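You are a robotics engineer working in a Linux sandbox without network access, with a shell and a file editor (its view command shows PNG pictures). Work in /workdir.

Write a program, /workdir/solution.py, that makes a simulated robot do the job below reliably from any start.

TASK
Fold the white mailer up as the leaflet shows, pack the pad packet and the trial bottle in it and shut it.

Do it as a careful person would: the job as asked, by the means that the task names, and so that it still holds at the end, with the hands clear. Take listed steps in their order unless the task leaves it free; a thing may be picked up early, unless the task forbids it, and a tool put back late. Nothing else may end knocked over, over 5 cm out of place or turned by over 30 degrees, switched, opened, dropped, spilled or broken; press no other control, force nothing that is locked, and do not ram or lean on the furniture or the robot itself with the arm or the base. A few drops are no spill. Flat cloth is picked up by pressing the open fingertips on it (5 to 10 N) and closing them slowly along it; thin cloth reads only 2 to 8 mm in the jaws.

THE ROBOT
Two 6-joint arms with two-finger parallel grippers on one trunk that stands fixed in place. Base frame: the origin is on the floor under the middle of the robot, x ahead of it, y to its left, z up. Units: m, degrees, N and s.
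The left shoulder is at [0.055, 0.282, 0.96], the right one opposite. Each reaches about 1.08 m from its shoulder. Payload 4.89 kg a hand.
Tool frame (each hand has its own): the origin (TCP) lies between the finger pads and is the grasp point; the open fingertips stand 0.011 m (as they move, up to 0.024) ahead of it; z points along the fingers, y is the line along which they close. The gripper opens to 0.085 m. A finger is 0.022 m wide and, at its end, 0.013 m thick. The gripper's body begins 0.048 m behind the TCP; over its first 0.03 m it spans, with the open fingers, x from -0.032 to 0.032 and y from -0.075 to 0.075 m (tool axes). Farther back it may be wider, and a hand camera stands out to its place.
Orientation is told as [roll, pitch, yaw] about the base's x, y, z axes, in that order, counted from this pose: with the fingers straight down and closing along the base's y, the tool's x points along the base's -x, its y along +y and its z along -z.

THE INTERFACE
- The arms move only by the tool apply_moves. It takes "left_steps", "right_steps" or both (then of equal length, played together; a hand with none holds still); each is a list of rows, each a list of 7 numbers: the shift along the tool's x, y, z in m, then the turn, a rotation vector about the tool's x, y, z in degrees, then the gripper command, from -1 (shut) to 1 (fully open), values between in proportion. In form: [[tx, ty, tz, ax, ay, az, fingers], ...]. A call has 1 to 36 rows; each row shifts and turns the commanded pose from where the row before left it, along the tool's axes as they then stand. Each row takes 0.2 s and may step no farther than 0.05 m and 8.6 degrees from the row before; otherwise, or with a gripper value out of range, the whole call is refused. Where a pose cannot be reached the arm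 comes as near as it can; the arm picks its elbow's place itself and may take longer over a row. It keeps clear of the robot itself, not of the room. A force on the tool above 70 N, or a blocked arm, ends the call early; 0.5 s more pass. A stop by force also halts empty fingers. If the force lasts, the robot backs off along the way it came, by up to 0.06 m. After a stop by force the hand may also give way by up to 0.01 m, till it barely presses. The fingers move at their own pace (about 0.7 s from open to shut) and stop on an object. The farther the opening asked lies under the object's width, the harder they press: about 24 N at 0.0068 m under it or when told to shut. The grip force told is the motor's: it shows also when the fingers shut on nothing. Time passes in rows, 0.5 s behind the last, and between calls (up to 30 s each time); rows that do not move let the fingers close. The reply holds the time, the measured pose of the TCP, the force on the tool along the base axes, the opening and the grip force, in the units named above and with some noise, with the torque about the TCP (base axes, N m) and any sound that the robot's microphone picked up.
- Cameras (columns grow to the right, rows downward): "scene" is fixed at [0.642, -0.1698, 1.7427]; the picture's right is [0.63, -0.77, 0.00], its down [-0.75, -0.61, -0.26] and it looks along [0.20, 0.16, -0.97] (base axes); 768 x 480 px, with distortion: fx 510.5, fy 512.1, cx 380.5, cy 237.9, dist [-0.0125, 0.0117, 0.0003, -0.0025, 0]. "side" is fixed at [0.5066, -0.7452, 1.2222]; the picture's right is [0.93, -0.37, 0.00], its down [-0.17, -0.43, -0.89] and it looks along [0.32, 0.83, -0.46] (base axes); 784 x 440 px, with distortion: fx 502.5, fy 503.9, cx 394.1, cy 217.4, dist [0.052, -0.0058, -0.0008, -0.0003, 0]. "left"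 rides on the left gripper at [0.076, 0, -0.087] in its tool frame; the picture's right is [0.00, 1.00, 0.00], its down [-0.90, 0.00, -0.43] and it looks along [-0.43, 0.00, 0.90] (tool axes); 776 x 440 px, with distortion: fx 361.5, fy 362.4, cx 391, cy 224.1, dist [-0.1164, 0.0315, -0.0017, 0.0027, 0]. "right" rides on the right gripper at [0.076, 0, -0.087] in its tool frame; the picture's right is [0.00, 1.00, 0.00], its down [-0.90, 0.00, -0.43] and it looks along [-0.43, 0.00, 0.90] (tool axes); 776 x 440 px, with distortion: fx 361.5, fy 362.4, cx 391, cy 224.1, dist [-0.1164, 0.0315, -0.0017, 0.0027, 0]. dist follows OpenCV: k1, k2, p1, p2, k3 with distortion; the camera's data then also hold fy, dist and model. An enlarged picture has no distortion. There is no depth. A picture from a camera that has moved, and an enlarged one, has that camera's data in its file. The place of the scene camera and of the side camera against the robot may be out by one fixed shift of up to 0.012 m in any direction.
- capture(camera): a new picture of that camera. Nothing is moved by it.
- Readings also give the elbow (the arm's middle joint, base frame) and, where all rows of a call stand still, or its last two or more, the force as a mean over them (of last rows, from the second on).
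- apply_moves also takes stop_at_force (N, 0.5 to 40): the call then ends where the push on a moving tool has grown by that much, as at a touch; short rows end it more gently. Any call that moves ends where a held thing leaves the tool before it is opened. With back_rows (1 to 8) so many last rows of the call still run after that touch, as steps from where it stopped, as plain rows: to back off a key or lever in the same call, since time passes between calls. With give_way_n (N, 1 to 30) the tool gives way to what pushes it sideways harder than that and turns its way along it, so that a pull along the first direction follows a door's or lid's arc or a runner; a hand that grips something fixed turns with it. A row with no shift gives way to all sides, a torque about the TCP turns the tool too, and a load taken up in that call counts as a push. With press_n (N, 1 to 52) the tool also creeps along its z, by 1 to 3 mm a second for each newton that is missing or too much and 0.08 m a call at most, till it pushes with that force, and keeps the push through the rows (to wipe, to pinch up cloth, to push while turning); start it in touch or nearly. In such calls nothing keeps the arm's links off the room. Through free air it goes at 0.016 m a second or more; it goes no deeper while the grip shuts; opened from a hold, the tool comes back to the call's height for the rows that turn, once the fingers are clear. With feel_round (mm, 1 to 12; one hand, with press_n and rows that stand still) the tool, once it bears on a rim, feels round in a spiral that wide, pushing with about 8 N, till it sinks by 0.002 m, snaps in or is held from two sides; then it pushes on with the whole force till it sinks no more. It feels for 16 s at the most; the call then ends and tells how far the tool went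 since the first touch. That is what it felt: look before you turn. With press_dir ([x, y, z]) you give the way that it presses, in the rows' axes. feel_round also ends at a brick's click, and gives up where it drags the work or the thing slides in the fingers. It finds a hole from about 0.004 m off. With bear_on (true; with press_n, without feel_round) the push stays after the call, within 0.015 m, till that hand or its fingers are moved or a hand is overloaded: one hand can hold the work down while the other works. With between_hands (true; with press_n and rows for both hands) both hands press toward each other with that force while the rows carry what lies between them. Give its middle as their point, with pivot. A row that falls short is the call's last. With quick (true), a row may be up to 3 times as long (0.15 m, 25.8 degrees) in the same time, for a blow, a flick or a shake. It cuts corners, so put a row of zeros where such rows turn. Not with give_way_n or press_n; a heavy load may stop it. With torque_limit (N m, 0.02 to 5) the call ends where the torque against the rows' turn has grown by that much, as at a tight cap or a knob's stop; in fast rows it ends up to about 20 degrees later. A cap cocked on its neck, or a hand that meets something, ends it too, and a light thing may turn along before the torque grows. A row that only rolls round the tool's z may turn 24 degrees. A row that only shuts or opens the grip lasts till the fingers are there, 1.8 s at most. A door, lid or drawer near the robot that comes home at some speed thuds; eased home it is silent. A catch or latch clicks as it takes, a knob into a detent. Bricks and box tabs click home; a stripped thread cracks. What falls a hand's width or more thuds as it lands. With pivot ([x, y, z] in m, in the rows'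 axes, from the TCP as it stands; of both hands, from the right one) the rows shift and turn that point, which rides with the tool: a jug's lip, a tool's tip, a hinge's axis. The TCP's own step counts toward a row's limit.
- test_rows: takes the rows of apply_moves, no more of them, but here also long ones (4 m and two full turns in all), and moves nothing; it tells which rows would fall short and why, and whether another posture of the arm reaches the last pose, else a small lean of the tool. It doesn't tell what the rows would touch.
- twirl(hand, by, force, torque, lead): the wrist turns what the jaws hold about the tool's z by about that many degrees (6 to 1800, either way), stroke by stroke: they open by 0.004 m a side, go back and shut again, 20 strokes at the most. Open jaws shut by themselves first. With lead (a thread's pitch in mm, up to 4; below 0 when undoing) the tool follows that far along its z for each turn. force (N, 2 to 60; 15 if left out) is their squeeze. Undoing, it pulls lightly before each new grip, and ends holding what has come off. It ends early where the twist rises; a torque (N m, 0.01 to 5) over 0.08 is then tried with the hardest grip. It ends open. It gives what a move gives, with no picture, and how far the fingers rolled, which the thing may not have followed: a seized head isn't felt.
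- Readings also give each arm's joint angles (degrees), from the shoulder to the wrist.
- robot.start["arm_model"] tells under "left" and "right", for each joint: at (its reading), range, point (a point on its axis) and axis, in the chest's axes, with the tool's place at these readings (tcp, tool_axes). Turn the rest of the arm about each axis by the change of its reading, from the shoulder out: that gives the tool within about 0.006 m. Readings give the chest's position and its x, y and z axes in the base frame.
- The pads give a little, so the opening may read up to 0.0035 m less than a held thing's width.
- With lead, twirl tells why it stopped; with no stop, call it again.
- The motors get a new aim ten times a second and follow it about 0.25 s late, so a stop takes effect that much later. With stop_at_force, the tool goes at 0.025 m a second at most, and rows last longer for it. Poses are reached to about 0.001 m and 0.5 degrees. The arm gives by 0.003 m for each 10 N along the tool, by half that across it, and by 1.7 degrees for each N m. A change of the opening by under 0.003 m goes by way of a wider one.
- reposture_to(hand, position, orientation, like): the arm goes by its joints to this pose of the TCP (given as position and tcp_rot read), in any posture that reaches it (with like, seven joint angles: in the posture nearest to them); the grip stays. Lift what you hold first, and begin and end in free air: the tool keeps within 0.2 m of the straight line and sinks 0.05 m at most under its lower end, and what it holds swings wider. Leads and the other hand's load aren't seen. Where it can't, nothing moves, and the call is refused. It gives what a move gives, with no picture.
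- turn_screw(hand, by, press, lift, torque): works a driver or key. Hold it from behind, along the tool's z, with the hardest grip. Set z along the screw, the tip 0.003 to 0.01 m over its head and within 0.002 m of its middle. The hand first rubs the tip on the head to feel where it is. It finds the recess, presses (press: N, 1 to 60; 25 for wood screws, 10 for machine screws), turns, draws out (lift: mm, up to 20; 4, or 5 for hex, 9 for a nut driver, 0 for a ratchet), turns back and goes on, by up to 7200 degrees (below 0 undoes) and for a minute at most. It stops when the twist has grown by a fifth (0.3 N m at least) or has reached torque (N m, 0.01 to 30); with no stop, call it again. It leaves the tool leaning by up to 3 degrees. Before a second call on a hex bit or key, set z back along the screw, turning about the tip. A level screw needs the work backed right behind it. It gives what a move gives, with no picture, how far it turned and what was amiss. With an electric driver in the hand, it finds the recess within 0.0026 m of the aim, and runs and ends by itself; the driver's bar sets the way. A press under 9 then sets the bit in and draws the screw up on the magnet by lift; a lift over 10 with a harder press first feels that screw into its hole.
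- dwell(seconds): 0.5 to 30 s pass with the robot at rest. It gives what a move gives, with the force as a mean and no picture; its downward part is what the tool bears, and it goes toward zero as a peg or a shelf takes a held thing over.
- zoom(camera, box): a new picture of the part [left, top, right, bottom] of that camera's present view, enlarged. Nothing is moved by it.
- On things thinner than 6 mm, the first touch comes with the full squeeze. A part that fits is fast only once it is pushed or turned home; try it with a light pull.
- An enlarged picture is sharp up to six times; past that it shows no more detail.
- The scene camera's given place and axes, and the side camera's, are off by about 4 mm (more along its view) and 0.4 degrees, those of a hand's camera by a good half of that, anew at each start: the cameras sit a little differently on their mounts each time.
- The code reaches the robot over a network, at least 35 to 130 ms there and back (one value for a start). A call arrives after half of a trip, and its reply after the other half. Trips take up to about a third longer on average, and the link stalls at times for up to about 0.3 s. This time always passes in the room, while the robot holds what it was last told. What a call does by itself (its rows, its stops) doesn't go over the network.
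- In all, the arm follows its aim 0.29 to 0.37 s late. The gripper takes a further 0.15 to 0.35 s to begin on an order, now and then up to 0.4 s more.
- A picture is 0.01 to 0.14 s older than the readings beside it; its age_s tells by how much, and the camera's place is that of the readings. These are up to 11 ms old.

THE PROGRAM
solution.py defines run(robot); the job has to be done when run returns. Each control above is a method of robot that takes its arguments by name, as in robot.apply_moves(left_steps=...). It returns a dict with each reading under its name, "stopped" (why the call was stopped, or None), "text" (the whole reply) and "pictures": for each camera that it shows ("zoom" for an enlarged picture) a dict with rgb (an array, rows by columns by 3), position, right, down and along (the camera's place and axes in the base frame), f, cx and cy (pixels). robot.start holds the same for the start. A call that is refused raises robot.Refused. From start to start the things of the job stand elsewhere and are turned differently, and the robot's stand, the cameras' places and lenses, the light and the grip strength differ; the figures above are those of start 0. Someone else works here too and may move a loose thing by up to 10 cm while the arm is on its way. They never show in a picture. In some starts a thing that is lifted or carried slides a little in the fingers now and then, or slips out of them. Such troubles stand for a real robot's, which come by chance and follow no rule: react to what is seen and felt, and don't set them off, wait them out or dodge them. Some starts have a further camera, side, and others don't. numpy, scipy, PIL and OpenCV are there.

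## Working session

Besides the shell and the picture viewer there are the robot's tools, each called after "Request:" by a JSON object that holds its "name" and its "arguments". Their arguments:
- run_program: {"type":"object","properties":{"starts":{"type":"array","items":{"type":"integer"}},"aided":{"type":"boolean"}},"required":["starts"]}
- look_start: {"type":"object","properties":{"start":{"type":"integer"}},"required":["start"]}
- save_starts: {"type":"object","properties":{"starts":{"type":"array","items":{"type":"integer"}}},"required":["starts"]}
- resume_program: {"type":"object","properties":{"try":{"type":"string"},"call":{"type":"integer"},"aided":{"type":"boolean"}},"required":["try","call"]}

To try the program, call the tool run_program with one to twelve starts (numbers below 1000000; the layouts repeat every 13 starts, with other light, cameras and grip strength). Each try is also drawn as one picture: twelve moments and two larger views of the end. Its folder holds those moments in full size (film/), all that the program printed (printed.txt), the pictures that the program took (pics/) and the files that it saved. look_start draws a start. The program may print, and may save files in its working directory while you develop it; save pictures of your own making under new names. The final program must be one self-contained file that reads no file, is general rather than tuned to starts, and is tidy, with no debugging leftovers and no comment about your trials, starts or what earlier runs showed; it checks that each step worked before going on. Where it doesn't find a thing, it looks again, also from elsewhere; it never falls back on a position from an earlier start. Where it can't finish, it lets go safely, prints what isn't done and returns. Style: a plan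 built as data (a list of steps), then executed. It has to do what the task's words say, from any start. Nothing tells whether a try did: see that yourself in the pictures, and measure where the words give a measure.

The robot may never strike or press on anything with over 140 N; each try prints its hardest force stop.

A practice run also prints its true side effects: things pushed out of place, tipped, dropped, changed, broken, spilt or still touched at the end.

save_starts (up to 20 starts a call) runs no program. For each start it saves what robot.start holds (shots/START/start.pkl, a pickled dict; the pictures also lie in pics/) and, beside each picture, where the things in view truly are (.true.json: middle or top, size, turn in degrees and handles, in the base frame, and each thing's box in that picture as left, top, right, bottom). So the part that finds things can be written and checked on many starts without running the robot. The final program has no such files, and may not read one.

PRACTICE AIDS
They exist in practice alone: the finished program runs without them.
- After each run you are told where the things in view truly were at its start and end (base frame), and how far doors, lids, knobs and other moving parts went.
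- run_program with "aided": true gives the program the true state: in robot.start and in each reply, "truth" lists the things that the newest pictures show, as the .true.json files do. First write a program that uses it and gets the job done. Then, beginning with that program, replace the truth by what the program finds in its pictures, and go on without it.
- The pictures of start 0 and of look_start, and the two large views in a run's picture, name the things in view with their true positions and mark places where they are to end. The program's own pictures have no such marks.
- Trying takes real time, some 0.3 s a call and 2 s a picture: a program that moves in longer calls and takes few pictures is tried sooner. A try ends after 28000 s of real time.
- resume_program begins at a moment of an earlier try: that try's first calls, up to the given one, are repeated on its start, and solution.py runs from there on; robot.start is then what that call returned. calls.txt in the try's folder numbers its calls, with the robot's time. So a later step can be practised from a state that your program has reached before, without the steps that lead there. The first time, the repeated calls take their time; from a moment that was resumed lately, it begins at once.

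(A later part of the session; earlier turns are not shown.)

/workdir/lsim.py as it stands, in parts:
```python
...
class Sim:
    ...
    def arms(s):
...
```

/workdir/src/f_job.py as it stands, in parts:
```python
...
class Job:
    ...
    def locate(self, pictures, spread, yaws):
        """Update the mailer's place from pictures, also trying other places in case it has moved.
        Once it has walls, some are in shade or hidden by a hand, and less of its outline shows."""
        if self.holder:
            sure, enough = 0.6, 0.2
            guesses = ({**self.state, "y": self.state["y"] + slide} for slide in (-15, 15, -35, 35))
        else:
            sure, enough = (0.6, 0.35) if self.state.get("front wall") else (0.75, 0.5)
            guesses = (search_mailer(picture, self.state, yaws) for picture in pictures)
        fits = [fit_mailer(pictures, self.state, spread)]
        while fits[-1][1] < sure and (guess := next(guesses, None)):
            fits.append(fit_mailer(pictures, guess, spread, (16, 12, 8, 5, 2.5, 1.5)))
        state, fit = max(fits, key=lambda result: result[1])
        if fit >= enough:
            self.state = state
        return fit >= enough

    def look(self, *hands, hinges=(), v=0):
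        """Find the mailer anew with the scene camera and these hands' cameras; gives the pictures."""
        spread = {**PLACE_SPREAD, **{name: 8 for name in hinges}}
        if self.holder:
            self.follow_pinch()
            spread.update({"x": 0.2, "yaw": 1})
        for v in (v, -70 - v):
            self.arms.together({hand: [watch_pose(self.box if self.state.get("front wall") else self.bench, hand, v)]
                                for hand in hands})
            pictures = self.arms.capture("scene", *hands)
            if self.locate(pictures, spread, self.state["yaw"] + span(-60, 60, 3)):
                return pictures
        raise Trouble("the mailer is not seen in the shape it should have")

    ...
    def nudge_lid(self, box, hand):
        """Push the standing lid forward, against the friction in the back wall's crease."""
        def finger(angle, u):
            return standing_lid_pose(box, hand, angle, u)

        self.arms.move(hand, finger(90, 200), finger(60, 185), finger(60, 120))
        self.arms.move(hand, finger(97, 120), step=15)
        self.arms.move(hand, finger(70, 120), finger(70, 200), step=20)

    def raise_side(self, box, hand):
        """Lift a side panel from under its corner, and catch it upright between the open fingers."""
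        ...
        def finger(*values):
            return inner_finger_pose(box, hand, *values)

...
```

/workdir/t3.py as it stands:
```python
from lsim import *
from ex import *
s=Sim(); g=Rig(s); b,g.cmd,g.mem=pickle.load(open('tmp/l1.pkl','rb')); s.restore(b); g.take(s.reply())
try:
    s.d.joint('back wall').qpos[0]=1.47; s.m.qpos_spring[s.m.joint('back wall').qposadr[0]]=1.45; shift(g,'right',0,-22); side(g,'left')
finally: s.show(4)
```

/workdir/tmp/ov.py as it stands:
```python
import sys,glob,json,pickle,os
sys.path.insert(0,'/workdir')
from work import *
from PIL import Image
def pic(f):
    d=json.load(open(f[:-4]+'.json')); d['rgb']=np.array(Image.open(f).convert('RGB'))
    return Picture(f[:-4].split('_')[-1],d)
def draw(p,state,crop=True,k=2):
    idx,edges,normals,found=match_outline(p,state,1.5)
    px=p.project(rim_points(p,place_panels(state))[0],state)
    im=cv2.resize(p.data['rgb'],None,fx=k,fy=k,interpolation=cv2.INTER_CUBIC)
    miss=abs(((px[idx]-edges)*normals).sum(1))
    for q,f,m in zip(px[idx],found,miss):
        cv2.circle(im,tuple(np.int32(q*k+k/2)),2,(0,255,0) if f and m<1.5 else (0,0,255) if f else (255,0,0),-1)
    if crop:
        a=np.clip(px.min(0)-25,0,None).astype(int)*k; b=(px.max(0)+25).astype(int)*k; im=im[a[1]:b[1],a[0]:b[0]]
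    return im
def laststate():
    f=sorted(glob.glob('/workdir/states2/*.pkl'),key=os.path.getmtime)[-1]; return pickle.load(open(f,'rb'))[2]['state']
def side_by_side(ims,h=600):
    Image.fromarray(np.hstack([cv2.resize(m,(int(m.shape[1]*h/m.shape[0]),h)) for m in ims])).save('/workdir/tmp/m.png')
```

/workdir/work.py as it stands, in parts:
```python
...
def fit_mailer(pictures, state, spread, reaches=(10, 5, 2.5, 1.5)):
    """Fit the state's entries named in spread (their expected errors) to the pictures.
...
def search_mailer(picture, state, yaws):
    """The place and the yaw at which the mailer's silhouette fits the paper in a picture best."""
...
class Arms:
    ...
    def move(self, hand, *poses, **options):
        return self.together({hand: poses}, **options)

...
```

```bash
cd /workdir; cat src/e_poses.py src/g_plan.py
```

```text
# ---------------------------------------------------------------- poses at the mailer

RIDGE = 6.5
LID_RESTING, LID_HALFWAY, LID_AJAR = 52, 45, 24
FLAP_UNDER = 118
CORNER = 56


def outward(hand):
    return SIDE[hand], 0, 0


def watch_pose(box, hand, v=0):
    """Above and beside the mailer, from where the hand's camera shows all of it."""
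    return box.pose((SIDE[hand] * 185, v, 245), camera=outward(hand), width=FULL_OPENING)


def front_wall_pose(box, hand, roll=0, elevation=90, u=52):
    """Pinching the front wall, with the base rolled up about its back crease."""
    s = SIDE[hand]
    crease = vec(s * u, HALF_DEPTH * (1 - 2 * cos(roll)), CARD / 2 + 2 * HALF_DEPTH * sin(roll))
    wall = vec(0, -cos(elevation), sin(elevation))
    return box.pose(crease + 30 * wall, -wall * cos(20) - vec(s * sin(20), 0, 0), outward(hand))


def back_ear_pose(box, hand, angle):
    """A fingertip low behind a back ear folded by angle, the hand leaning clear of the lid."""
    def by_angle(*values):
        return np.interp(angle, (0, 60, 100, 160), values)

    s, twist = SIDE[hand], by_angle(0, 25, 70, 90)
    ear, behind = vec(s * cos(angle), -sin(angle), 0), vec(s * sin(angle), cos(angle), 0)
    tip = (vec(s * FRONT_HALF, HALF_DEPTH, by_angle(16, 14, 10, 7))
           + by_angle(40, 38, 35, 33) * ear + by_angle(14, 14, 13, 12) * behind)
    along = -s * by_angle(0.85, 0.8, 0.45, 0.2), by_angle(0, 0.05, 0.25, 0.36), -1
    return box.pose(tip, along, (s * cos(twist), -sin(twist), 0))


def front_ear_pose(box, hand, angle):
    """A fingertip behind a front ear folded by angle, its leading corner near the ear's end."""
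    s, lever = SIDE[hand], np.interp(angle, (0, 80), (50, 33))
    ear, behind = vec(s * cos(angle), sin(angle), 0), vec(s * sin(angle), -cos(angle), 0)
    room = CARD / 2 + 11 * abs(behind[1]) + 13 * abs(behind[0])
    return box.pose(vec(s * FRONT_HALF, -HALF_DEPTH, 22) + lever * ear + room * behind, (-s * 0.15, 0, -1))


def standing_lid_pose(box, hand, angle, u):
    """A fingertip behind the wing of a lid that stands in line with the back wall at angle."""
    s = SIDE[hand]
    return box.pose((s * u, HALF_DEPTH + 125 * cos(angle) + 9, 125 * sin(angle)), (-s * 1.2, -0.1, -1), outward(hand))


def inner_finger_pose(box, hand, u, z, lean, width, v=-4, pitch=0):
    """At a side wall, by the tip of the finger nearer the middle; the hand leans outward."""
    s = SIDE[hand]
    across = vec(s * cos(lean), 0, -sin(lean))
    return box.pose(vec(s * u, v, z) + across * width / 2, (-s * sin(lean), pitch, -cos(lean)), width=width)


def outer_finger_pose(box, hand, z, lean, width):
    """At a side wall, with the outer finger's tip on the upright wall's face."""
    return inner_finger_pose(box, hand, 86.3 - width * cos(lean), z + width * sin(lean), lean, width)


def astride_pose(box, hand, u, z, lean):
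    """At a side wall: the inner fingertip at u and z, the outer one keeping the wall upright."""
    return inner_finger_pose(box, hand, u, z, lean, (86.3 - u) / cos(lean))


def backing_pose(box, hand):
    """The back of a fingertip against the back wall, near its corner."""
    s = SIDE[hand]
    return box.pose((s * (CORNER + 6), HALF_DEPTH + 12.5, 51), (-s * 1.2, -0.4, -1), outward(hand))


class Lid:
    """The lid raised by angle from shut, on a back wall that is folded up by wall."""

    def __init__(self, box, angle, wall):
        self.box, self.angle = box, angle
        self.hinge = vec(0, HALF_DEPTH + WALL_HEIGHT * cos(wall), CARD / 2 + WALL_HEIGHT * sin(wall))
        self.along, self.inward = vec(0, -cos(angle), sin(angle)), vec(0, -sin(angle), -cos(angle))

    def point(self, u, along, inward=0):
        return self.hinge + vec(u, 0, 0) + along * self.along + inward * self.inward

    def wing_pose(self, hand, fold, lever=38, along=64):
        """A fingertip on the outside of a wing folded by that angle."""
        s = SIDE[hand]
        wing = vec(s * cos(fold), 0, 0) + sin(fold) * self.inward
        outside = vec(s * sin(fold), 0, 0) - cos(fold) * self.inward
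        room = CARD / 2 + np.interp(fold, (0, 45, 90, 130), (13, 7, 2, 5))
        tip = self.point(s * LID_HALF, along) + lever * wing + room * outside - 6 * UP
        return self.box.pose(tip, (-s * cos(20), 0, -sin(20)), UP)

    def pinch_pose(self, hand, width=5.5, u=56, along=55, gap=0):
        """The jaws round the lid's side, one pad at gap from its outer face."""
        side = vec(*outward(hand))
        across = sin(3) * side + cos(3) * self.inward
        fingers = cos(35) * (sin(3) * self.inward - cos(3) * side) - sin(35) * self.along
        tip = self.point(SIDE[hand] * u, along, -CARD / 2 - gap) + across * width / 2
        return self.box.pose(tip, fingers, self.along, width)

    def flap_pose(self, hand, fold):
        """A fingertip's rounded corner on the outside of the flap folded by that angle."""
        slope, lean = self.angle - fold, np.interp(fold, (0, 40), (0, 30))
        flap, outside = vec(0, -cos(slope), sin(slope)), vec(0, sin(slope), cos(slope))
        tip = self.point(SIDE[hand] * 10, LID_DEPTH) + 30 * flap + (5 + CARD / 2) * outside
        return self.box.pose(tip, (0, sin(lean), -cos(lean)), offset=(np.interp(fold, (0, 40), (6, -6)), 0, -5))

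    def press_point(self, hand):
        return self.point(-SIDE[hand] * CORNER, LID_DEPTH - 30, -CARD / 2)

    def ridge_pose(self, hand, fold):
        """The fingertips astride the crease between lid and flap, near its far corner, with the flap
        folded by that angle. The rear one stays off the lid where the hand would have to lean back."""
        u, slope, lever = -SIDE[hand] * CORNER, self.angle - fold, np.interp(fold, (90, FLAP_UNDER), (45, 31))
        flap, outside = vec(0, -cos(slope), sin(slope)), vec(0, sin(slope), cos(slope))
        front = self.point(u, LID_DEPTH) + lever * flap + CARD / 2 * outside
        rear = self.press_point(hand)
        rear[2] = max(rear[2], front[2] + 10)
        return self.box.pose((front + rear) / 2, np.cross(rear - front, (1, 0, 0)), outward(hand),
                             np.linalg.norm(rear - front))

    def press_pose(self, hand, width=68):
        """The rear fingertip on the lid, the other one out in front of the box."""
        tip = self.press_point(hand) - vec(0, cos(28), sin(28)) * width / 2
        return self.box.pose(tip, (0, sin(28), -cos(28)), outward(hand), width)
# ---------------------------------------------------------------- the plan

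PLAN = [
    ("find the blank and the table's edge", Job.survey),
    ("calibrate the cameras", Job.calibrate),
    *[(f"put the {name} out of the way", Job.put_aside, name) for name in GOODS],
    ("lay the blank ready and grasp its front wall", Job.pinch_front_wall),
    ("raise the front and back walls", Job.raise_walls),
    ("fold the left back ear in", Job.fold_back_ear, "left"),
    ("fold the left front ear in", Job.fold_front_ear, "left"),
    ("draw the box to the table's edge", Job.slide_box, "right", TIPPING_DEPTH),
    ("fold and lock the left side wall", Job.fold_side, "left"),
    ("change hands", Job.hand_over, "right"),
    ("fold the right back ear in", Job.fold_back_ear, "right"),
    ("fold the right front ear in", Job.fold_front_ear, "right"),
    ("fold and lock the right side wall", Job.fold_side, "right"),
    ("slide the box onto the table", Job.slide_box, "left", STANDING_DEPTH),
    ("let go of the box", Job.let_go, "left"),
    *[(f"pack the {name}", Job.pack, name) for name in GOODS],
    ("steady the box at the right", Job.steady_box, "right"),
    ("crease the left wing", Job.crease_wing, "left"),
    ("let go of the right wall", Job.let_go, "right"),
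    ("steady the box at the left", Job.steady_box, "left"),
    ("crease the right wing", Job.crease_wing, "right"),
    ("take hold of the lid", Job.take_lid),
    ("let go of the left wall", Job.let_go, "left"),
    ("tuck the wings in", Job.tuck_wings),
    ("crease the flap", Job.crease_flap),
    ("let go of the lid", Job.release_lid),
    ("set the right wing square", Job.spread_wing),
    ("tuck the flap in", Job.tuck_flap),
    ("press the lid shut", Job.press_lid),
    ("square the box up", Job.square_up),
    ("take the hands away", Job.withdraw),
]


def run(robot):
    job = Job(robot)
    for number, (task, step, *arguments) in enumerate(PLAN):
        try:
            step(job, *arguments)
        except (Trouble, robot.Refused) as trouble:
            print(f"Could not {task}: {trouble}.")
            print("Not done:", "; ".join(entry[0] for entry in PLAN[number:]))
            try:
                job.give_up()
            except (Trouble, robot.Refused) as trouble:
                print(f"Could not take the hands away: {trouble}.")
            return
    print("The mailer is folded, packed and shut.")
```

```bash
cd /workdir; cat src/b_vision.py; cat tmp/ev.py; cat tmp/fitsload.py
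```

```text
# ---------------------------------------------------------------- seeing

TABLE_GUESS = 740
MAP_CORNER, MAP_CELL, MAP_SHAPE = vec(300, -760), 2, (520, 760)


class Picture:
    """A camera picture, with maps of what looks like the table and what like paper."""

    def __init__(self, camera, data):
        self.camera, self.data = camera, data
        self.place = np.array(data["position"]) * 1000
        self.axes = np.array([data["right"], data["down"], data["along"]], float)
        rgb = cv2.GaussianBlur(np.asarray(data["rgb"], np.float32), (0, 0), 0.7)
        warmth = np.log((rgb[..., 0] + 2) / (rgb[..., 2] + 2))
        self.coolness = cv2.GaussianBlur(-warmth, (0, 0), 1)
        lit = rgb[..., 0] > 60
        brown = np.clip((warmth - np.percentile(warmth[lit], 92) + 0.5) / 0.3, 0, 1)
        self.brown = (brown * (rgb[..., 0] > 35)).astype(np.float32)
        self.light = rgb[..., 2] / np.median(rgb[..., 2][self.brown > 0.9])
        self.paper = (1 - self.brown) * np.clip((self.light - 1) / 0.6, 0, 1)
        self.backdrop = np.maximum(lit, brown * (rgb[..., 0] > 15)).astype(np.float32)

    def project(self, points, state):
        """Pixels of base-frame points; the state holds each camera's mounting error."""
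        error = vec(*(state.get((self.camera, i), 0) for i in range(6)))
        local = (points - self.place) @ self.axes.T - error[:3]
        local = local - np.cross(np.radians(error[3:]), local)
        depth = np.maximum(local[..., 2], 1)
        x, y = np.clip(local[..., 0] / depth, -2, 2), np.clip(local[..., 1] / depth, -2, 2)
        k1, k2, p1, p2, k3 = self.data.get("dist", np.zeros(5))
        r = x * x + y * y
        bend = 1 + r * (k1 + r * (k2 + r * k3))
        x, y = (x * bend + 2 * p1 * x * y + p2 * (r + 2 * x * x),
                y * bend + p1 * (r + 2 * y * y) + 2 * p2 * x * y)
        return np.stack([self.data["cx"] + self.data["f"] * x,
                         self.data["cy"] + self.data.get("fy", self.data["f"]) * y], -1)

    def scale(self, points):
        """Pixels per mm at these points."""
        return self.data["f"] / np.linalg.norm(points - self.place, axis=-1)

    def shows(self, pixels, margin=4):
        return ((pixels > margin) & (pixels < vec(*self.light.shape[::-1]) - 1 - margin)).all(-1)

    @staticmethod
    def sample(layer, pixels):
        grid = pixels.reshape(len(pixels), -1, 2).astype(np.float32)
        return cv2.remap(layer, grid, None, cv2.INTER_LINEAR).reshape(pixels.shape[:-1])

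    def from_above(self, layer, height, state):
        """A layer laid out on a level map at that height; rows run along x, columns along y."""
        cells = MAP_CORNER + np.moveaxis(np.indices(MAP_SHAPE), 0, -1) * MAP_CELL
        return self.sample(layer, self.project(np.dstack([cells, np.full(MAP_SHAPE, height)]), state))

    def find_steps(self, layer, pixels, normals, reach):
        """Along each normal, where the layer drops most steeply, and by how much."""
        offsets = np.arange(-np.ceil(reach) - 2, np.ceil(reach) + 2.1, 0.5)
        profile = self.sample(layer, pixels[:, None] + normals[:, None] * offsets[:, None])
        drop = profile[:, :-4] - profile[:, 4:]
        best = drop[:, 1:-1].argmax(1) + 1
        before, peak, after = (drop[np.arange(len(best)), best + i] for i in (-1, 0, 1))
        finer = np.clip((after - before) / np.maximum(4 * peak - 2 * before - 2 * after, 1e-6), -0.5, 0.5)
        return pixels + normals * (offsets[best + 2] + finer / 2)[:, None], peak


def rim_points(picture, placed):
    """The rims of all panels, on the faces that the camera sees, and their outward normals."""
    points, normals = [], []
    for name, (axes, shift) in placed.items():
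        face = axes[:, 2] * np.sign((picture.place - shift) @ axes[:, 2]) * CARD / 2
        points.append(RIMS[name][0] @ axes.T + shift + face)
        normals.append(RIMS[name][1] @ axes.T)
    return np.concatenate(points), np.concatenate(normals)


RIM_OWNER = np.concatenate([[name] * len(RIMS[name][0]) for name in PANELS])


def fill_panels(shape, pixels):
    """A mask of the panels, given the pixel of each rim point."""
    mask = np.zeros(shape, np.float32)
    for name in PANELS:
        cv2.fillPoly(mask, [np.round(pixels[RIM_OWNER == name] * 8).astype(np.int32)], 1, shift=3)
    return mask


def silhouette(picture, state):
    return fill_panels(picture.light.shape, picture.project(rim_points(picture, place_panels(state))[0], state))


def match_outline(picture, state, reach):
    """Pair the mailer's expected silhouette with paper edges within reach (mm).

    Gives the rim points' indices, the edges' pixels and normals, and which of them were found.
    """
    points, outward = rim_points(picture, place_panels(state))
    pixels = picture.project(points, state)
    tangent = np.concatenate([np.gradient(pixels[RIM_OWNER == name], axis=0) for name in PANELS])
    normals = tangent[:, ::-1] * (1, -1) / (np.linalg.norm(tangent, axis=1)[:, None] + 1e-9)
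    normals *= np.sign(((picture.project(points + outward, state) - pixels) * normals).sum(1))[:, None]
    cover = fill_panels(picture.light.shape, pixels)
    index = np.flatnonzero(picture.shows(pixels, 8)
                           & (picture.sample(cover, pixels + 3 * normals) < 0.01)
                           & (picture.sample(cover, pixels + 6 * normals) < 0.01)
                           & (picture.sample(cover, pixels - 3 * normals) > 0.99))
    if not len(index):
        return index, np.zeros((0, 2)), np.zeros((0, 2)), np.zeros(0, bool)
    pixels, normals = pixels[index], normals[index]
    reach = max(2, reach * np.median(picture.scale(points[index])))

    def beside(layer, edges, distance):
        return picture.sample(layer, edges + distance * normals)

    edges, drop = picture.find_steps(picture.light, pixels, normals, reach)
    lit = ((drop > 0.15) & (beside(picture.backdrop, edges, 4) > 0.8)
           & (beside(picture.brown, edges, -3) < 0.6) & (beside(picture.light, edges, -3) > 0.8))
    # Paper in shade is no lighter than the table, and differs from it only in hue.
    hues = picture.find_steps(picture.coolness, pixels, normals, reach)[0]
    shaded = ((beside(picture.coolness, hues, -4) - beside(picture.coolness, hues, 4) > 0.12)
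              & (beside(picture.brown, hues, 5) > 0.8) & (abs(beside(picture.light, hues, -4) - 0.9) < 0.35))
    edges[shaded] = hues[shaded]
    return index, edges, normals, (lit | shaded) & picture.shows(edges)


def fit_mailer(pictures, state, spread, reaches=(10, 5, 2.5, 1.5)):
    """Fit the state's entries named in spread (their expected errors) to the pictures.

    Gives the new state and the share of the expected silhouette that the pictures bear out.
    """
    prior, sigma = vec(*(state.get(key, 0) for key in spread)), vec(*spread.values())
    values = prior

    def misses(values):
        trial = {**state, **dict(zip(spread, values))}
        placed = place_panels(trial)
        return np.concatenate([
            ((picture.project(rim_points(picture, placed)[0][index], trial) - edges) * normals).sum(1)[found]
            for picture, (index, edges, normals, found) in zip(pictures, matches)])

    for reach in reaches:
        matches = [match_outline(picture, state, reach) for picture in pictures]
        soft = 0.3 + reach / 5
        for _ in range(3):
            miss = misses(values)
            slope = np.column_stack([misses(values + step) - miss for step in np.diag(sigma) * 0.01]) * 100
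            weighted = slope.T / (1 + (miss / soft) ** 2)
            values = values - sigma * np.linalg.solve(
                weighted @ slope + np.eye(len(sigma)), weighted @ miss + (values - prior) / sigma)
        state = {**state, **dict(zip(spread, values))}
    expected = sum(len(match[0]) for match in matches)
    return state, (abs(misses(values)) < 1.5).sum() / max(expected, 60)


def search_mailer(picture, state, yaws):
    """The place and the yaw at which the mailer's silhouette fits the paper in a picture best."""
    cell, radius, border = 2 * MAP_CELL, 70, 24
    evidence = np.pad(picture.from_above(picture.paper - picture.brown, state["z"], state)[::2, ::2], border)
    best = (-np.inf,)
    for yaw in yaws:
        trial = {**state, "yaw": yaw}
        middle = frame_of(trial).point(BALANCE_POINT)
        points = rim_points(picture, place_panels(trial))[0] - picture.place
        cast = picture.place + points * (middle[2] - picture.place[2]) / points[:, 2:]
        shape = fill_panels((2 * radius + 1,) * 2, (cast - middle)[:, 1::-1] / cell + radius)
        ring = cv2.dilate(shape, np.ones((11, 11))) - shape
        score = cv2.matchTemplate(evidence, shape / shape.sum() - ring / ring.sum(), cv2.TM_CCORR)
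        spot = MAP_CORNER + (vec(*np.unravel_index(score.argmax(), score.shape)) + radius - border) * cell
        best = max(best, (score.max(), yaw, *(spot - middle[:2] + (state["x"], state["y"]))))
    return {**state, "yaw": best[1], "x": best[2], "y": best[3]}


def paper_share(picture, state, angles, edge):
    """How much of the table (beyond x = edge) paper hides where panels would stick out at these hinge angles."""
    extra = silhouette(picture, {**state, **angles}) > cv2.dilate(silhouette(picture, state), np.ones((7, 7)))
    beyond = int((edge - MAP_CORNER[0]) / MAP_CELL) + 5
    paper, table = (picture.from_above(layer * extra, state["z"], state)[beyond:].sum()
                    for layer in (picture.paper, picture.brown))
    return paper / max(paper + table, 1)


def detail_inside(picture, state, hand):
    """How much fine detail shows in that hand's half of the open box. Its bare floor has next to none."""
    spots = [(SIDE[hand] * u, v, GOODS_HEIGHT) for u in span(12, 60, 2) for v in span(-36, 36, 2)]
    detail = abs(picture.light / cv2.GaussianBlur(picture.light + 1e-3, (0, 0), 4) - 1)
    return picture.sample(detail, picture.project(frame_of(state).point(spots), state)).mean()


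def find_edge(pictures, state):
    """The table's front edge: its x at y = 0 and its slant. None if too little of it shows."""
    steps = 0
    for picture in pictures:
        behind, before = (cv2.blur(picture.from_above(layer, state["z"], state), (1, 5))
                          for layer in (picture.brown, 1 - picture.brown))
        steps = steps + np.roll(behind, -3, 0) * np.roll(before, 3, 0)
    best = (0,)
    for slant in span(-8, 8, 0.5):
        slope = np.tan(np.radians(slant))
        shear = np.array([[1, 0, 0], [slope, 1, slope * MAP_CORNER[1] / MAP_CELL]])
        lengths = cv2.warpAffine(steps, shear, MAP_SHAPE[::-1]).sum(1) * MAP_CELL
        best = max(best, (lengths.max(), MAP_CORNER[0] + lengths.argmax() * MAP_CELL, slant))
    return best[1:] if best[0] > 250 else None


def find_goods(picture, state):
    """The things to be packed that lie free on the table, by name, each as a frame with u along it."""
    height = state["z"] + GOODS_HEIGHT / 2
    known = np.maximum(picture.brown, cv2.dilate(silhouette(picture, state), np.ones((5, 5))))
    table = picture.from_above(known, height, state)
    things = cv2.morphologyEx((table < 0.5).astype(np.uint8), cv2.MORPH_OPEN, np.ones((3, 3)))
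    found = {}
    for contour in cv2.findContours(things, cv2.RETR_LIST, cv2.CHAIN_APPROX_NONE)[0]:
        cells = contour[:, 0, ::-1]
        if not 2500 < cv2.contourArea(contour) * MAP_CELL ** 2 < 9000 or cv2.contourArea(contour, True) > 0:
            continue
        points = np.column_stack([MAP_CORNER + cells * MAP_CELL, np.full(len(cells), height)])
        _, (a, b), yaw = cv2.minAreaRect(points[:, :2].astype(np.float32))
        frame = Frame(0, 0, state["z"], yaw if a > b else yaw + 90)
        bounds = np.percentile(frame.local(points), (3, 97), axis=0)
        sight = bounds - frame.local(picture.place)
        bounds += vec(1, -1)[:, None] * (abs(sight / sight[:, 2:]) * GOODS_HEIGHT * 0.35 - MAP_CELL / 2)
        middle, size = frame.point(bounds.mean(0)), (bounds[1] - bounds[0])[:2]
        misfit, name = min((np.linalg.norm(size - wanted), name) for name, wanted in GOODS.items())
        if misfit < found.get(name, (14,))[0]:
            found[name] = misfit, Frame(*middle[:2], state["z"], frame.yaw)
    return {name: frame for name, (_, frame) in found.items()}


from fitsload import *
import multiprocessing as mp
def one(f):
    pics,state,spread,yaws,T,bench=load(f)
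    m=T.get('white mailer')
    if not m or not state.get('front wall'): return None
    s,q=fit_mailer(pics,state,spread); F=frame_of(s)
    err=np.r_[-F.local(np.array(m['centre'])*1000)[:2],wrap(s['yaw']-m['yaw'])]
    w,wrong=fit_mailer(pics,{**s,'y':s['y']+40},spread); wrong*=shift_between(w,s)>15
    kind=('held' if spread['x']<1 else 'lid' if state.get('lid') else 'open')+''.join(p.camera[0] for p in pics[1:])
    return f,kind,q,err,shift_between(state,{'x':m['centre'][0]*1000,'y':m['centre'][1]*1000,'z':state['z'],'yaw':m['yaw']}),wrong
if __name__=='__main__':
    with mp.Pool(2) as p: R=[r for r in p.map(one,FILES) if r]
    pickle.dump(R,open('/workdir/tmp/ev.pkl','wb')); np.set_printoptions(precision=1,suppress=True)
    for k in sorted({r[1] for r in R}):
        S=[r for r in R if r[1]==k and r[4]<12]; E=np.array([r[3] for r in S]); Q=np.array([r[2] for r in S])
        print(k,len(S),'q',np.percentile(Q,(0,5,25,50,90)).round(2).tolist(),'mean',E.mean(0),'sd',E.std(0),'max',abs(E).max(0),'wrong',np.percentile([r[5] for r in S],(50,95,100)).round(2).tolist(),'gap',min(r[2]-r[5] for r in S).round(2))
import sys,glob,pickle,os
sys.path.insert(0,'/workdir'); sys.path.insert(0,'/workdir/tmp')
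from ov import *
def load(f):
    pics,state,spread,yaws,T,bench=pickle.load(open(f,'rb'))
    return [Picture(c,d) for c,d in pics],state,spread,yaws,T,bench and Frame(*bench[1:])
FILES=sorted(glob.glob('/workdir/fits/*.pkl'))
```

```bash
cd /workdir; cat src/a_base.py src/c_arms.py src/d_align.py
```

```text
"""Fold a mailer from its flat blank, pack two things in it and shut it.

Lengths are in mm and angles in degrees. Moves at the mailer are given in its own
frame: u to its right, v from the front wall toward the lid, z up from the table.
"""
import re
from collections import namedtuple

import cv2
import numpy as np
from scipy.optimize import least_squares
from scipy.spatial.transform import Rotation

SIDE = {"left": -1, "right": 1}
OTHER = {"left": "right", "right": "left"}
UP = np.array([0.0, 0.0, 1.0])


class Trouble(Exception):
    """A step did not come out as it should."""


# ---------------------------------------------------------------- geometry

def vec(*values):
    return np.array(values, float)


def cos(angle):
    return np.cos(np.radians(angle))


def sin(angle):
    return np.sin(np.radians(angle))


def unit(vector):
    return np.asarray(vector, float) / np.linalg.norm(vector)


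def turn(axis, angle):
    return Rotation.from_rotvec(unit(axis) * np.radians(angle)).as_matrix()


def wrap(angle):
    return (angle + 180) % 360 - 180


def span(first, last, step):
    """Evenly spaced values from first to last, at most step apart."""
    return np.linspace(first, last, int(np.ceil(abs(last - first) / step)) + 1)


def fingertip_lead(width):
    """How far the fingertips stand ahead of the TCP; the fingers swing on links."""
    return np.sqrt(57.5 ** 2 - (width / 2 - 5.7) ** 2) - 33


class Pose(namedtuple("Pose", "point axes width")):
    """A hand's TCP, its tool axes (columns) and its opening."""

    def moved(self, shift):
        return self._replace(point=self.point + shift)

    def raised(self, height):
        return self.moved(UP * height)

    def backed(self, distance):
        return self.moved(-self.axes[:, 2] * distance)

    def opened(self, width):
        return self._replace(width=width)

    def swung(self, pivot, rotation):
        return Pose(pivot + rotation @ (self.point - pivot), rotation @ self.axes, self.width)


class Frame:
    """A frame placed in the base frame; it lies level until it is swung."""

    def __init__(self, x, y, z, yaw):
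        self.origin, self.yaw, self.axes = vec(x, y, z), yaw, turn(UP, yaw)

    def swung(self, pivot, rotation):
        frame = Frame(*(pivot + rotation @ (self.origin - pivot)), self.yaw)
        frame.axes = rotation @ self.axes
        return frame

    def point(self, local):
        return self.origin + np.asarray(local, float) @ self.axes.T

    def local(self, point):
        return (point - self.origin) @ self.axes

    def way(self, *local):
        return self.axes @ vec(*local)

    def pose(self, tip, along=(0, 0, -1), camera=(0, -1, 0), width=0, offset=(0, 0, 0)):
        """The pose with the fingertips' middle (plus offset, in tool axes) at tip."""
        z = unit(along)
        y = unit(np.cross(z, camera))
        axes = self.axes @ np.column_stack([np.cross(y, z), y, z])
        return Pose(self.point(tip) - axes @ (UP * fingertip_lead(width) + offset), axes, width)


# ---------------------------------------------------------------- the mailer

CARD = 1.5
HALF_WIDTH, HALF_DEPTH, WALL_HEIGHT, LID_DEPTH = 85.5, 53.5, 63.9, 104.8
FRONT_HALF, LID_HALF = 83.4, 77.5
BALANCE_POINT = vec(0, 56, 0)
GOODS = {"pad packet": (80, 55), "trial bottle": (95, 46)}
GOODS_HEIGHT = 20

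Panel = namedtuple("Panel", "parent hinge axis outline")


def oblong(u0, u1, v0, v1):
    return [(u0, v0), (u1, v0), (u1, v1), (u0, v1)]


def arc(u, v, radius, first, last):
    return [(u + radius * cos(a), v + radius * sin(a)) for a in span(first, last, 22.5)]


def blank_panels():
    """The panels of the flat blank, each after the one it hangs on."""
    ear = [(83.4, 55), (129, 55), (133, 59), (133, 100), (108, 113.7), (83.4, 115.5)]
    wing = [(77.5, 120), (88, 121.5), (98, 126), (108, 133), (121, 147), (133.3, 163),
            (133.3, 197.5), (77.5, 217)]
    inner = [(154.8, 51.5), (216.5, 48.2), (216.5, 38), (217.9, 37.9), (217.9, 19.1), (216.5, 19)]
    front = [(83.4, -117.2), (83.4, -53.5), (-83.4, -53.5), (-83.4, -117.2)] + arc(0, -117.2, 10.5, 180, 0)
    flap = [(-73.3, 222.2), (73.3, 222.2)] + arc(51.3, 258.5, 22, 0, 90) + arc(-51.3, 258.5, 22, 90, 180)
    panels = {
        "base": Panel(None, None, None, oblong(-85.5, 85.5, -53.5, 53.5)),
        "front wall": Panel("base", (0, -53.5, 0), (-1, 0, 0), front),
        "back wall": Panel("base", (0, 53.5, 0), (1, 0, 0), oblong(-83.4, 83.4, 53.5, 117.4)),
        "lid": Panel("back wall", (0, 117.4, 0), (1, 0, 0), oblong(-77.5, 77.5, 117.4, 222.2)),
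        "flap": Panel("lid", (0, 222.2, 0), (1, 0, 0), flap),
    }
    for side, s in SIDE.items():
        for name, parent, outline in (
                ("front ear", "front wall", [(u, -v) for u, v in ear]),
                ("back ear", "back wall", ear),
                ("wing", "lid", wing),
                ("outer wall", "base", oblong(85.5, 149.9, -54.3, 54.3)),
                ("wall top", f"{side} outer wall", oblong(149.9, 154.8, -52, 52)),
                ("inner wall", f"{side} wall top", inner + [(u, -v) for u, v in inner[::-1]])):
            panels[f"{side} {name}"] = Panel(
                parent, (s * outline[0][0], 0, 0), (0, -s, 0), [(s * u, v) for u, v in outline])
    return panels


def rim_of(outline, spacing=4):
    """Points along an outline, and the outward normal at each."""
    corners = np.array([(u, v, 0.0) for u, v in outline])
    if cv2.contourArea(corners[:, :2].astype(np.float32), True) < 0:
        corners = corners[::-1]
    points, normals = [], []
    for a, b in zip(corners, np.roll(corners, -1, 0)):
        count = int(np.ceil(np.linalg.norm(b - a) / spacing))
        points += [a + (b - a) * (i + 0.5) / count for i in range(count)]
        normals += [unit(np.cross(b - a, UP))] * count
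    return np.array(points), np.array(normals)


PANELS = blank_panels()
RIMS = {name: rim_of(panel.outline) for name, panel in PANELS.items()}


def frame_of(state):
    return Frame(state["x"], state["y"], state["z"], state["yaw"])


def shift_between(a, b):
    """How far a side wall's crease lies apart in two states, at most."""
    creases = [(-HALF_WIDTH, 0, 0), (HALF_WIDTH, 0, 0)]
    return np.linalg.norm(frame_of(a).point(creases) - frame_of(b).point(creases), axis=1).max()


def place_panels(state):
    """Each panel's (rotation, shift) for a state: the mailer's place and its hinge angles."""
    frame = frame_of(state)
    placed = {"base": (frame.axes, frame.point(UP * CARD / 2))}
    for name, panel in PANELS.items():
        if panel.parent:
            axes, shift = placed[panel.parent]
            if state.get(name):
                fold = turn(panel.axis, state[name])
                axes, shift = axes @ fold, shift + axes @ (panel.hinge - fold @ panel.hinge)
            placed[name] = axes, shift
    return placed


# ---------------------------------------------------------------- the arms

FINGERS_DOWN = np.diag([-1.0, 1.0, -1.0])
FULL_OPENING = 85
ROWS_PER_CALL = 36
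STIFFNESS = 2.7  # N per mm that an arm gives


def untwisted(along):
    """The tool axes that result from leaning the fingers from straight down to this direction."""
    lean = np.arccos(np.clip(-along[2], -1, 1))
    return Rotation.from_rotvec(np.cross(-UP, along) / np.sinc(lean / np.pi)).as_matrix() @ FINGERS_DOWN


def twist_of(hand, axes):
    """The tool's twist about its fingers, counted within the range of the last joint."""
    x, y, _ = untwisted(axes[:, 2]).T @ axes[:, 0]
    middle = -35 * SIDE[hand]
    return middle + wrap(np.degrees(np.arctan2(y, x)) - middle)


def rotation_between(a, b):
    return np.degrees(Rotation.from_matrix(a.T @ b).as_rotvec())


def between(hand, a, b, step, bend):
    """Poses from a to b, at most step and bend apart."""
    count = max(1, int(np.ceil(np.linalg.norm(b.point - a.point) / step)))
    twists = twist_of(hand, a.axes), twist_of(hand, b.axes)
    while True:
        shares = np.linspace(0, 1, count + 1)
        axes = [untwisted(unit((1 - k) * a.axes[:, 2] + k * b.axes[:, 2]))
                @ turn(UP, np.interp(k, (0, 1), twists)) for k in shares]
        widest = max(np.linalg.norm(rotation_between(*pair)) for pair in zip(axes, axes[1:]))
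        if widest <= bend:
            return [Pose(a.point + k * (b.point - a.point), r, b.width) for k, r in zip(shares, axes)][1:]
        count = int(np.ceil(count * widest / bend))


def from_shoulder(hand, points):
    """The level way to points from the axis of that arm's first joint."""
    return (points - vec(60, -420 * SIDE[hand], 0)) * (1, 1, 0)


def reach_of(hand, points):
    return np.linalg.norm(from_shoulder(hand, points), axis=-1)


class Arms:
    """Moves the hands through poses and keeps the latest readings."""

    def __init__(self, robot):
        self.robot, self.reading, self.heard = robot, robot.start, ""
        self.aim = {hand: self.measured(hand) for hand in SIDE}
        self.aim_weight = dict.fromkeys(SIDE, 50)

    def measured(self, hand):
        turned = Rotation.from_euler("xyz", self.reading[f"{hand}_tcp_rot"], degrees=True)
        return Pose(vec(*self.reading[f"{hand}_position"]) * 1000, turned.as_matrix() @ FINGERS_DOWN,
                    self.width(hand))

    def width(self, hand):
        return self.reading[f"{hand}_width"] * 1000

    def force(self, hand):
        return vec(*self.reading[f"{hand}_ft_force"])

    def wait(self, seconds):
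        self.reading = self.robot.dwell(seconds=seconds)

    def capture(self, *cameras):
        return [Picture(camera, self.robot.capture(camera=camera)["pictures"][camera]) for camera in cameras]

    def move(self, hand, *poses, **options):
        return self.together({hand: poses}, **options)

    def together(self, routes, step=45, bend=8, **options):
        """Move each hand through its poses, all at once. Tell whether a touch ended the move."""
        paths = {}
        for hand, poses in routes.items():
            paths[hand] = [self.aim[hand]]
            for pose in poses:
                paths[hand] += between(hand, paths[hand][-1], pose, step, bend)
        length = max(map(len, paths.values()), default=0)
        paths = {hand: path[1:] + path[-1:] * (length - len(path)) for hand, path in paths.items()}
        for first in range(0, length - 1, ROWS_PER_CALL):
            stop = self.send({hand: path[first:first + ROWS_PER_CALL] for hand, path in paths.items()}, options)
            if stop and "held thing" in stop:
                row = first + int(re.search(r"row (\d+)", stop).group(1)) - 1
                return self.together({hand: path[row:] for hand, path in paths.items()}, step, bend, **options)
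            if stop and "stop_at_force" not in options:
                raise Trouble(f"a move was stopped: {stop}")
            if stop:
                return True
        return False

    def send(self, paths, options):
        """One call of apply_moves; gives the reason if it was stopped."""
        rows = {f"{hand}_steps": [
            [*map(float, (b.point - a.point) @ a.axes / 1000), *map(float, rotation_between(a.axes, b.axes)),
             float(np.clip(2 * b.width / FULL_OPENING - 1, -1, 1))]
            for a, b in zip([self.aim[hand]] + path, path)] for hand, path in paths.items()}
        self.reading = reply = self.robot.apply_moves(**rows, **options)
        self.heard += reply.get("heard") or ""
        short = any("out of reach" in key for key in reply)
        for hand, path in paths.items():
            self.track(hand, path[-1], short or reply["stopped"] or "press_n" in options)
        if short:
            raise Trouble("a pose is out of reach")
        return reply["stopped"]

    def track(self, hand, aim, interrupted):
        """Keep up with the commanded pose. After an interruption it is averaged anew from readings."""
        if interrupted:
            self.aim_weight[hand] = 0
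        if interrupted or np.linalg.norm(self.force(hand)) < 2.5:
            self.aim_weight[hand] += 1
            measured, gain = self.measured(hand), 1 / self.aim_weight[hand]
            nudge = Rotation.from_rotvec(np.radians(rotation_between(aim.axes, measured.axes)) * gain)
            aim = Pose(aim.point + (measured.point - aim.point) * gain, aim.axes @ nudge.as_matrix(), aim.width)
        self.aim[hand] = aim

    def grip(self, hand, width):
        """Set the opening and let the fingers get there."""
        self.move(hand, *[self.aim[hand].opened(width)] * 3)
        return self.width(hand)


# ---------------------------------------------------------------- laying the blank ready

WORK_DEPTH = 64


def pressing_spots():
    """Points (u, v, 0) well inside the blank."""
    card = np.zeros((600, 600), np.uint8)
    for panel in PANELS.values():
        cv2.fillPoly(card, [np.round(np.array(panel.outline)[:, ::-1] + 300).astype(np.int32)], 1)
    room = cv2.distanceTransform(cv2.morphologyEx(card, cv2.MORPH_CLOSE, np.ones((3, 3))), cv2.DIST_L2, 5)
    return np.array([(u, v, 0) for u in range(-175, 176, 25) for v in range(-80, 246, 25)
                     if room[u + 300, v + 300] > 28])


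def plan_drag(blank, bench, obstacles):
    """Plan one drag of the blank toward the bench's frame, by a fingertip of each hand pressed on it.

    Gives the two fingertips' paths as complex numbers in the bench's frame, or None.
    """
    def flat(points):
        local = bench.local(points)
        return local[..., 0] + 1j * local[..., 1]

    def reachable(hand, points):
        reach = reach_of(hand, bench.point(np.stack([points.real, points.imag, 0 * points.real], -1)))
        return ((reach < 890) & (points.imag > 25 - WORK_DEPTH)).all(0)

    middle = flat(blank.point(BALANCE_POINT))
    spots = flat(blank.point(pressing_spots())) - middle
    rim = flat(blank.point(np.concatenate([points[::4] for points, _ in RIMS.values()]))) - middle
    whole_turn, whole_shift = wrap(bench.yaw - blank.yaw), BALANCE_POINT[1] * 1j - middle
    turns = {np.clip(whole_turn, -limit, limit) for limit in (90, 75, 60, 45, 30, 15, 0)}
    choices = [(angle, whole_shift * share) for angle in turns for share in (1, 0.6, 0.3, 0)]
    for angle, shift in sorted(choices, key=lambda choice: -2 * abs(choice[0]) - abs(choice[1]))[:-1]:
        shares = np.linspace(0, 1, 2 + int(abs(angle) / 6 + abs(shift) / 25))[:, None]
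        spin, place = np.exp(1j * np.radians(angle) * shares), middle + shift * shares
        swept, paths = place + spin * rim, place + spin * spots
        gaps = [abs(swept - flat(obstacle)).min(1) for obstacle in obstacles] + [490 - WORK_DEPTH - swept.imag.max(1)]
        if any(gap.min() < min(70, gap[0] - 1) for gap in gaps):
            continue
        left, right = paths[:, reachable("left", paths), None], paths[:, None, reachable("right", paths)]
        slant = abs(np.angle(right - left, deg=True)).max(0)
        apart = abs(right - left)[0]
        cost = abs((left + right)[0] / 2 - middle) + abs(apart - 230) / 2 + slant
        cost[(slant > 48) | (apart < 200)] = np.inf
        if np.isfinite(cost).any():
            i, j = np.unravel_index(cost.argmin(), cost.shape)
            return left[:, i, 0], right[:, 0, j]
    return None
```

```bash
cd /workdir; python3 - <<'E'
import re
p='src/f_job.py'; s=open(p).read()
a=s.index("        if self.holder:\n            sure, enough = 0.6, 0.2"); b=s.index("    def look(self")
s=s[:a]+'''        guesses = [{**self.state, name: self.state[name] + change}
                   for name in spread if name in PANELS for change in (10, -10)]
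        if self.holder:
            sure, enough = 0.55, 0.25
            places = ({**self.state, "y": self.state["y"] + slide} for slide in (-15, 15, -35, 35))
        else:
            sure, enough = (0.6, 0.38) if self.state.get("front wall") else (0.75, 0.5)
            places = (search_mailer(picture, self.state, yaws) for picture in pictures)
        state, fit = fit_mailer(pictures, self.state, spread)
        guesses = chain(guesses, places)
        while fit < sure and (guess := next(guesses, None)):
            other, other_fit = fit_mailer(pictures, guess, spread, (16, 12, 8, 5, 2.5, 1.5))
            if other_fit > fit + 0.05:
                state, fit = other, other_fit
        if fit >= enough:
            self.state = state
        return fit >= enough

'''+s[b:]
s=s.replace('''        self.arms.move(hand, finger(70, 120), finger(70, 200), step=20)
''','''        self.arms.move(hand, finger(70, 120), finger(70, 200), step=20)
        self.state["back wall"] = 86
''')
open(p,'w').write(s)
p='src/a_base.py'; s=open(p).read()
s=s.replace("from collections import namedtuple\n","from collections import namedtuple\nfrom itertools import chain\n").replace("from scipy.optimize import least_squares\n","")
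open(p,'w').write(s)
E
grep -n least_squares src/*.py; ./mk.sh dev 99 "29:('scene',),30:('scene',)"; cat tmp/t3.py | head -30; df -h /workdir | tail -1; du -sh runs fits states2
```

```text
import sys,time; sys.path.insert(0,'/workdir')
from work import *
import vis,pickle
np.set_printoptions(suppress=True)
for i in range(int(sys.argv[1]),int(sys.argv[2])):
    T=vis.truth(i); m=T['white mailer']; st=pickle.load(open(f'shots/{i}/start.pkl','rb')); t=time.time()
    P=[Picture(c,st['pictures'][c]) for c in('scene','left','right')]
    s=search_mailer(P[0],{'x':0,'y':0,'z':740},range(-180,180,3)); t1=time.time()
    e=lambda s:np.round([s['x']-m['centre'][0]*1000,s['y']-m['centre'][1]*1000,wrap(s['yaw']-m['yaw'])],1)
    sp={'x':20,'y':20,'yaw':5,'z':5}
    for c,(a,b) in(('scene',(8,.4)),('left',(2,.25)),('right',(2,.25))): sp.update({(c,k):a if k<3 else b for k in range(6)})
    f,q=fit_mailer(P,s,sp,(16,8,4,2)); t2=time.time()
    ed=[find_edge([p],f) for p in P]; t3=time.time()
    print(i,e(s),e(f),'z %.1f q %.2f'%(f['z'],q),'t %.1f %.1f %.1f'%(t1-t,t2-t1,t3-t2),[x and np.round(x,2).tolist() for x in ed],round(P[0].place[0]))
    for p in P:
        for n,g in find_goods(p,f).items():
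            if n not in T: print('   ??',p.camera,n,g.origin); continue
            print('     ',p.camera,n,np.round((g.origin-np.array(T[n]['centre'])*1000)@turn(UP,T[n]['yaw']),1)[:2],round(wrap(2*(g.yaw-T[n]['yaw']))/2,1),end=';')
    print()
/dev/vda        252G  4.5G   77G   6% /
1.1G	runs
1.8G	fits
2.7M	states2
```

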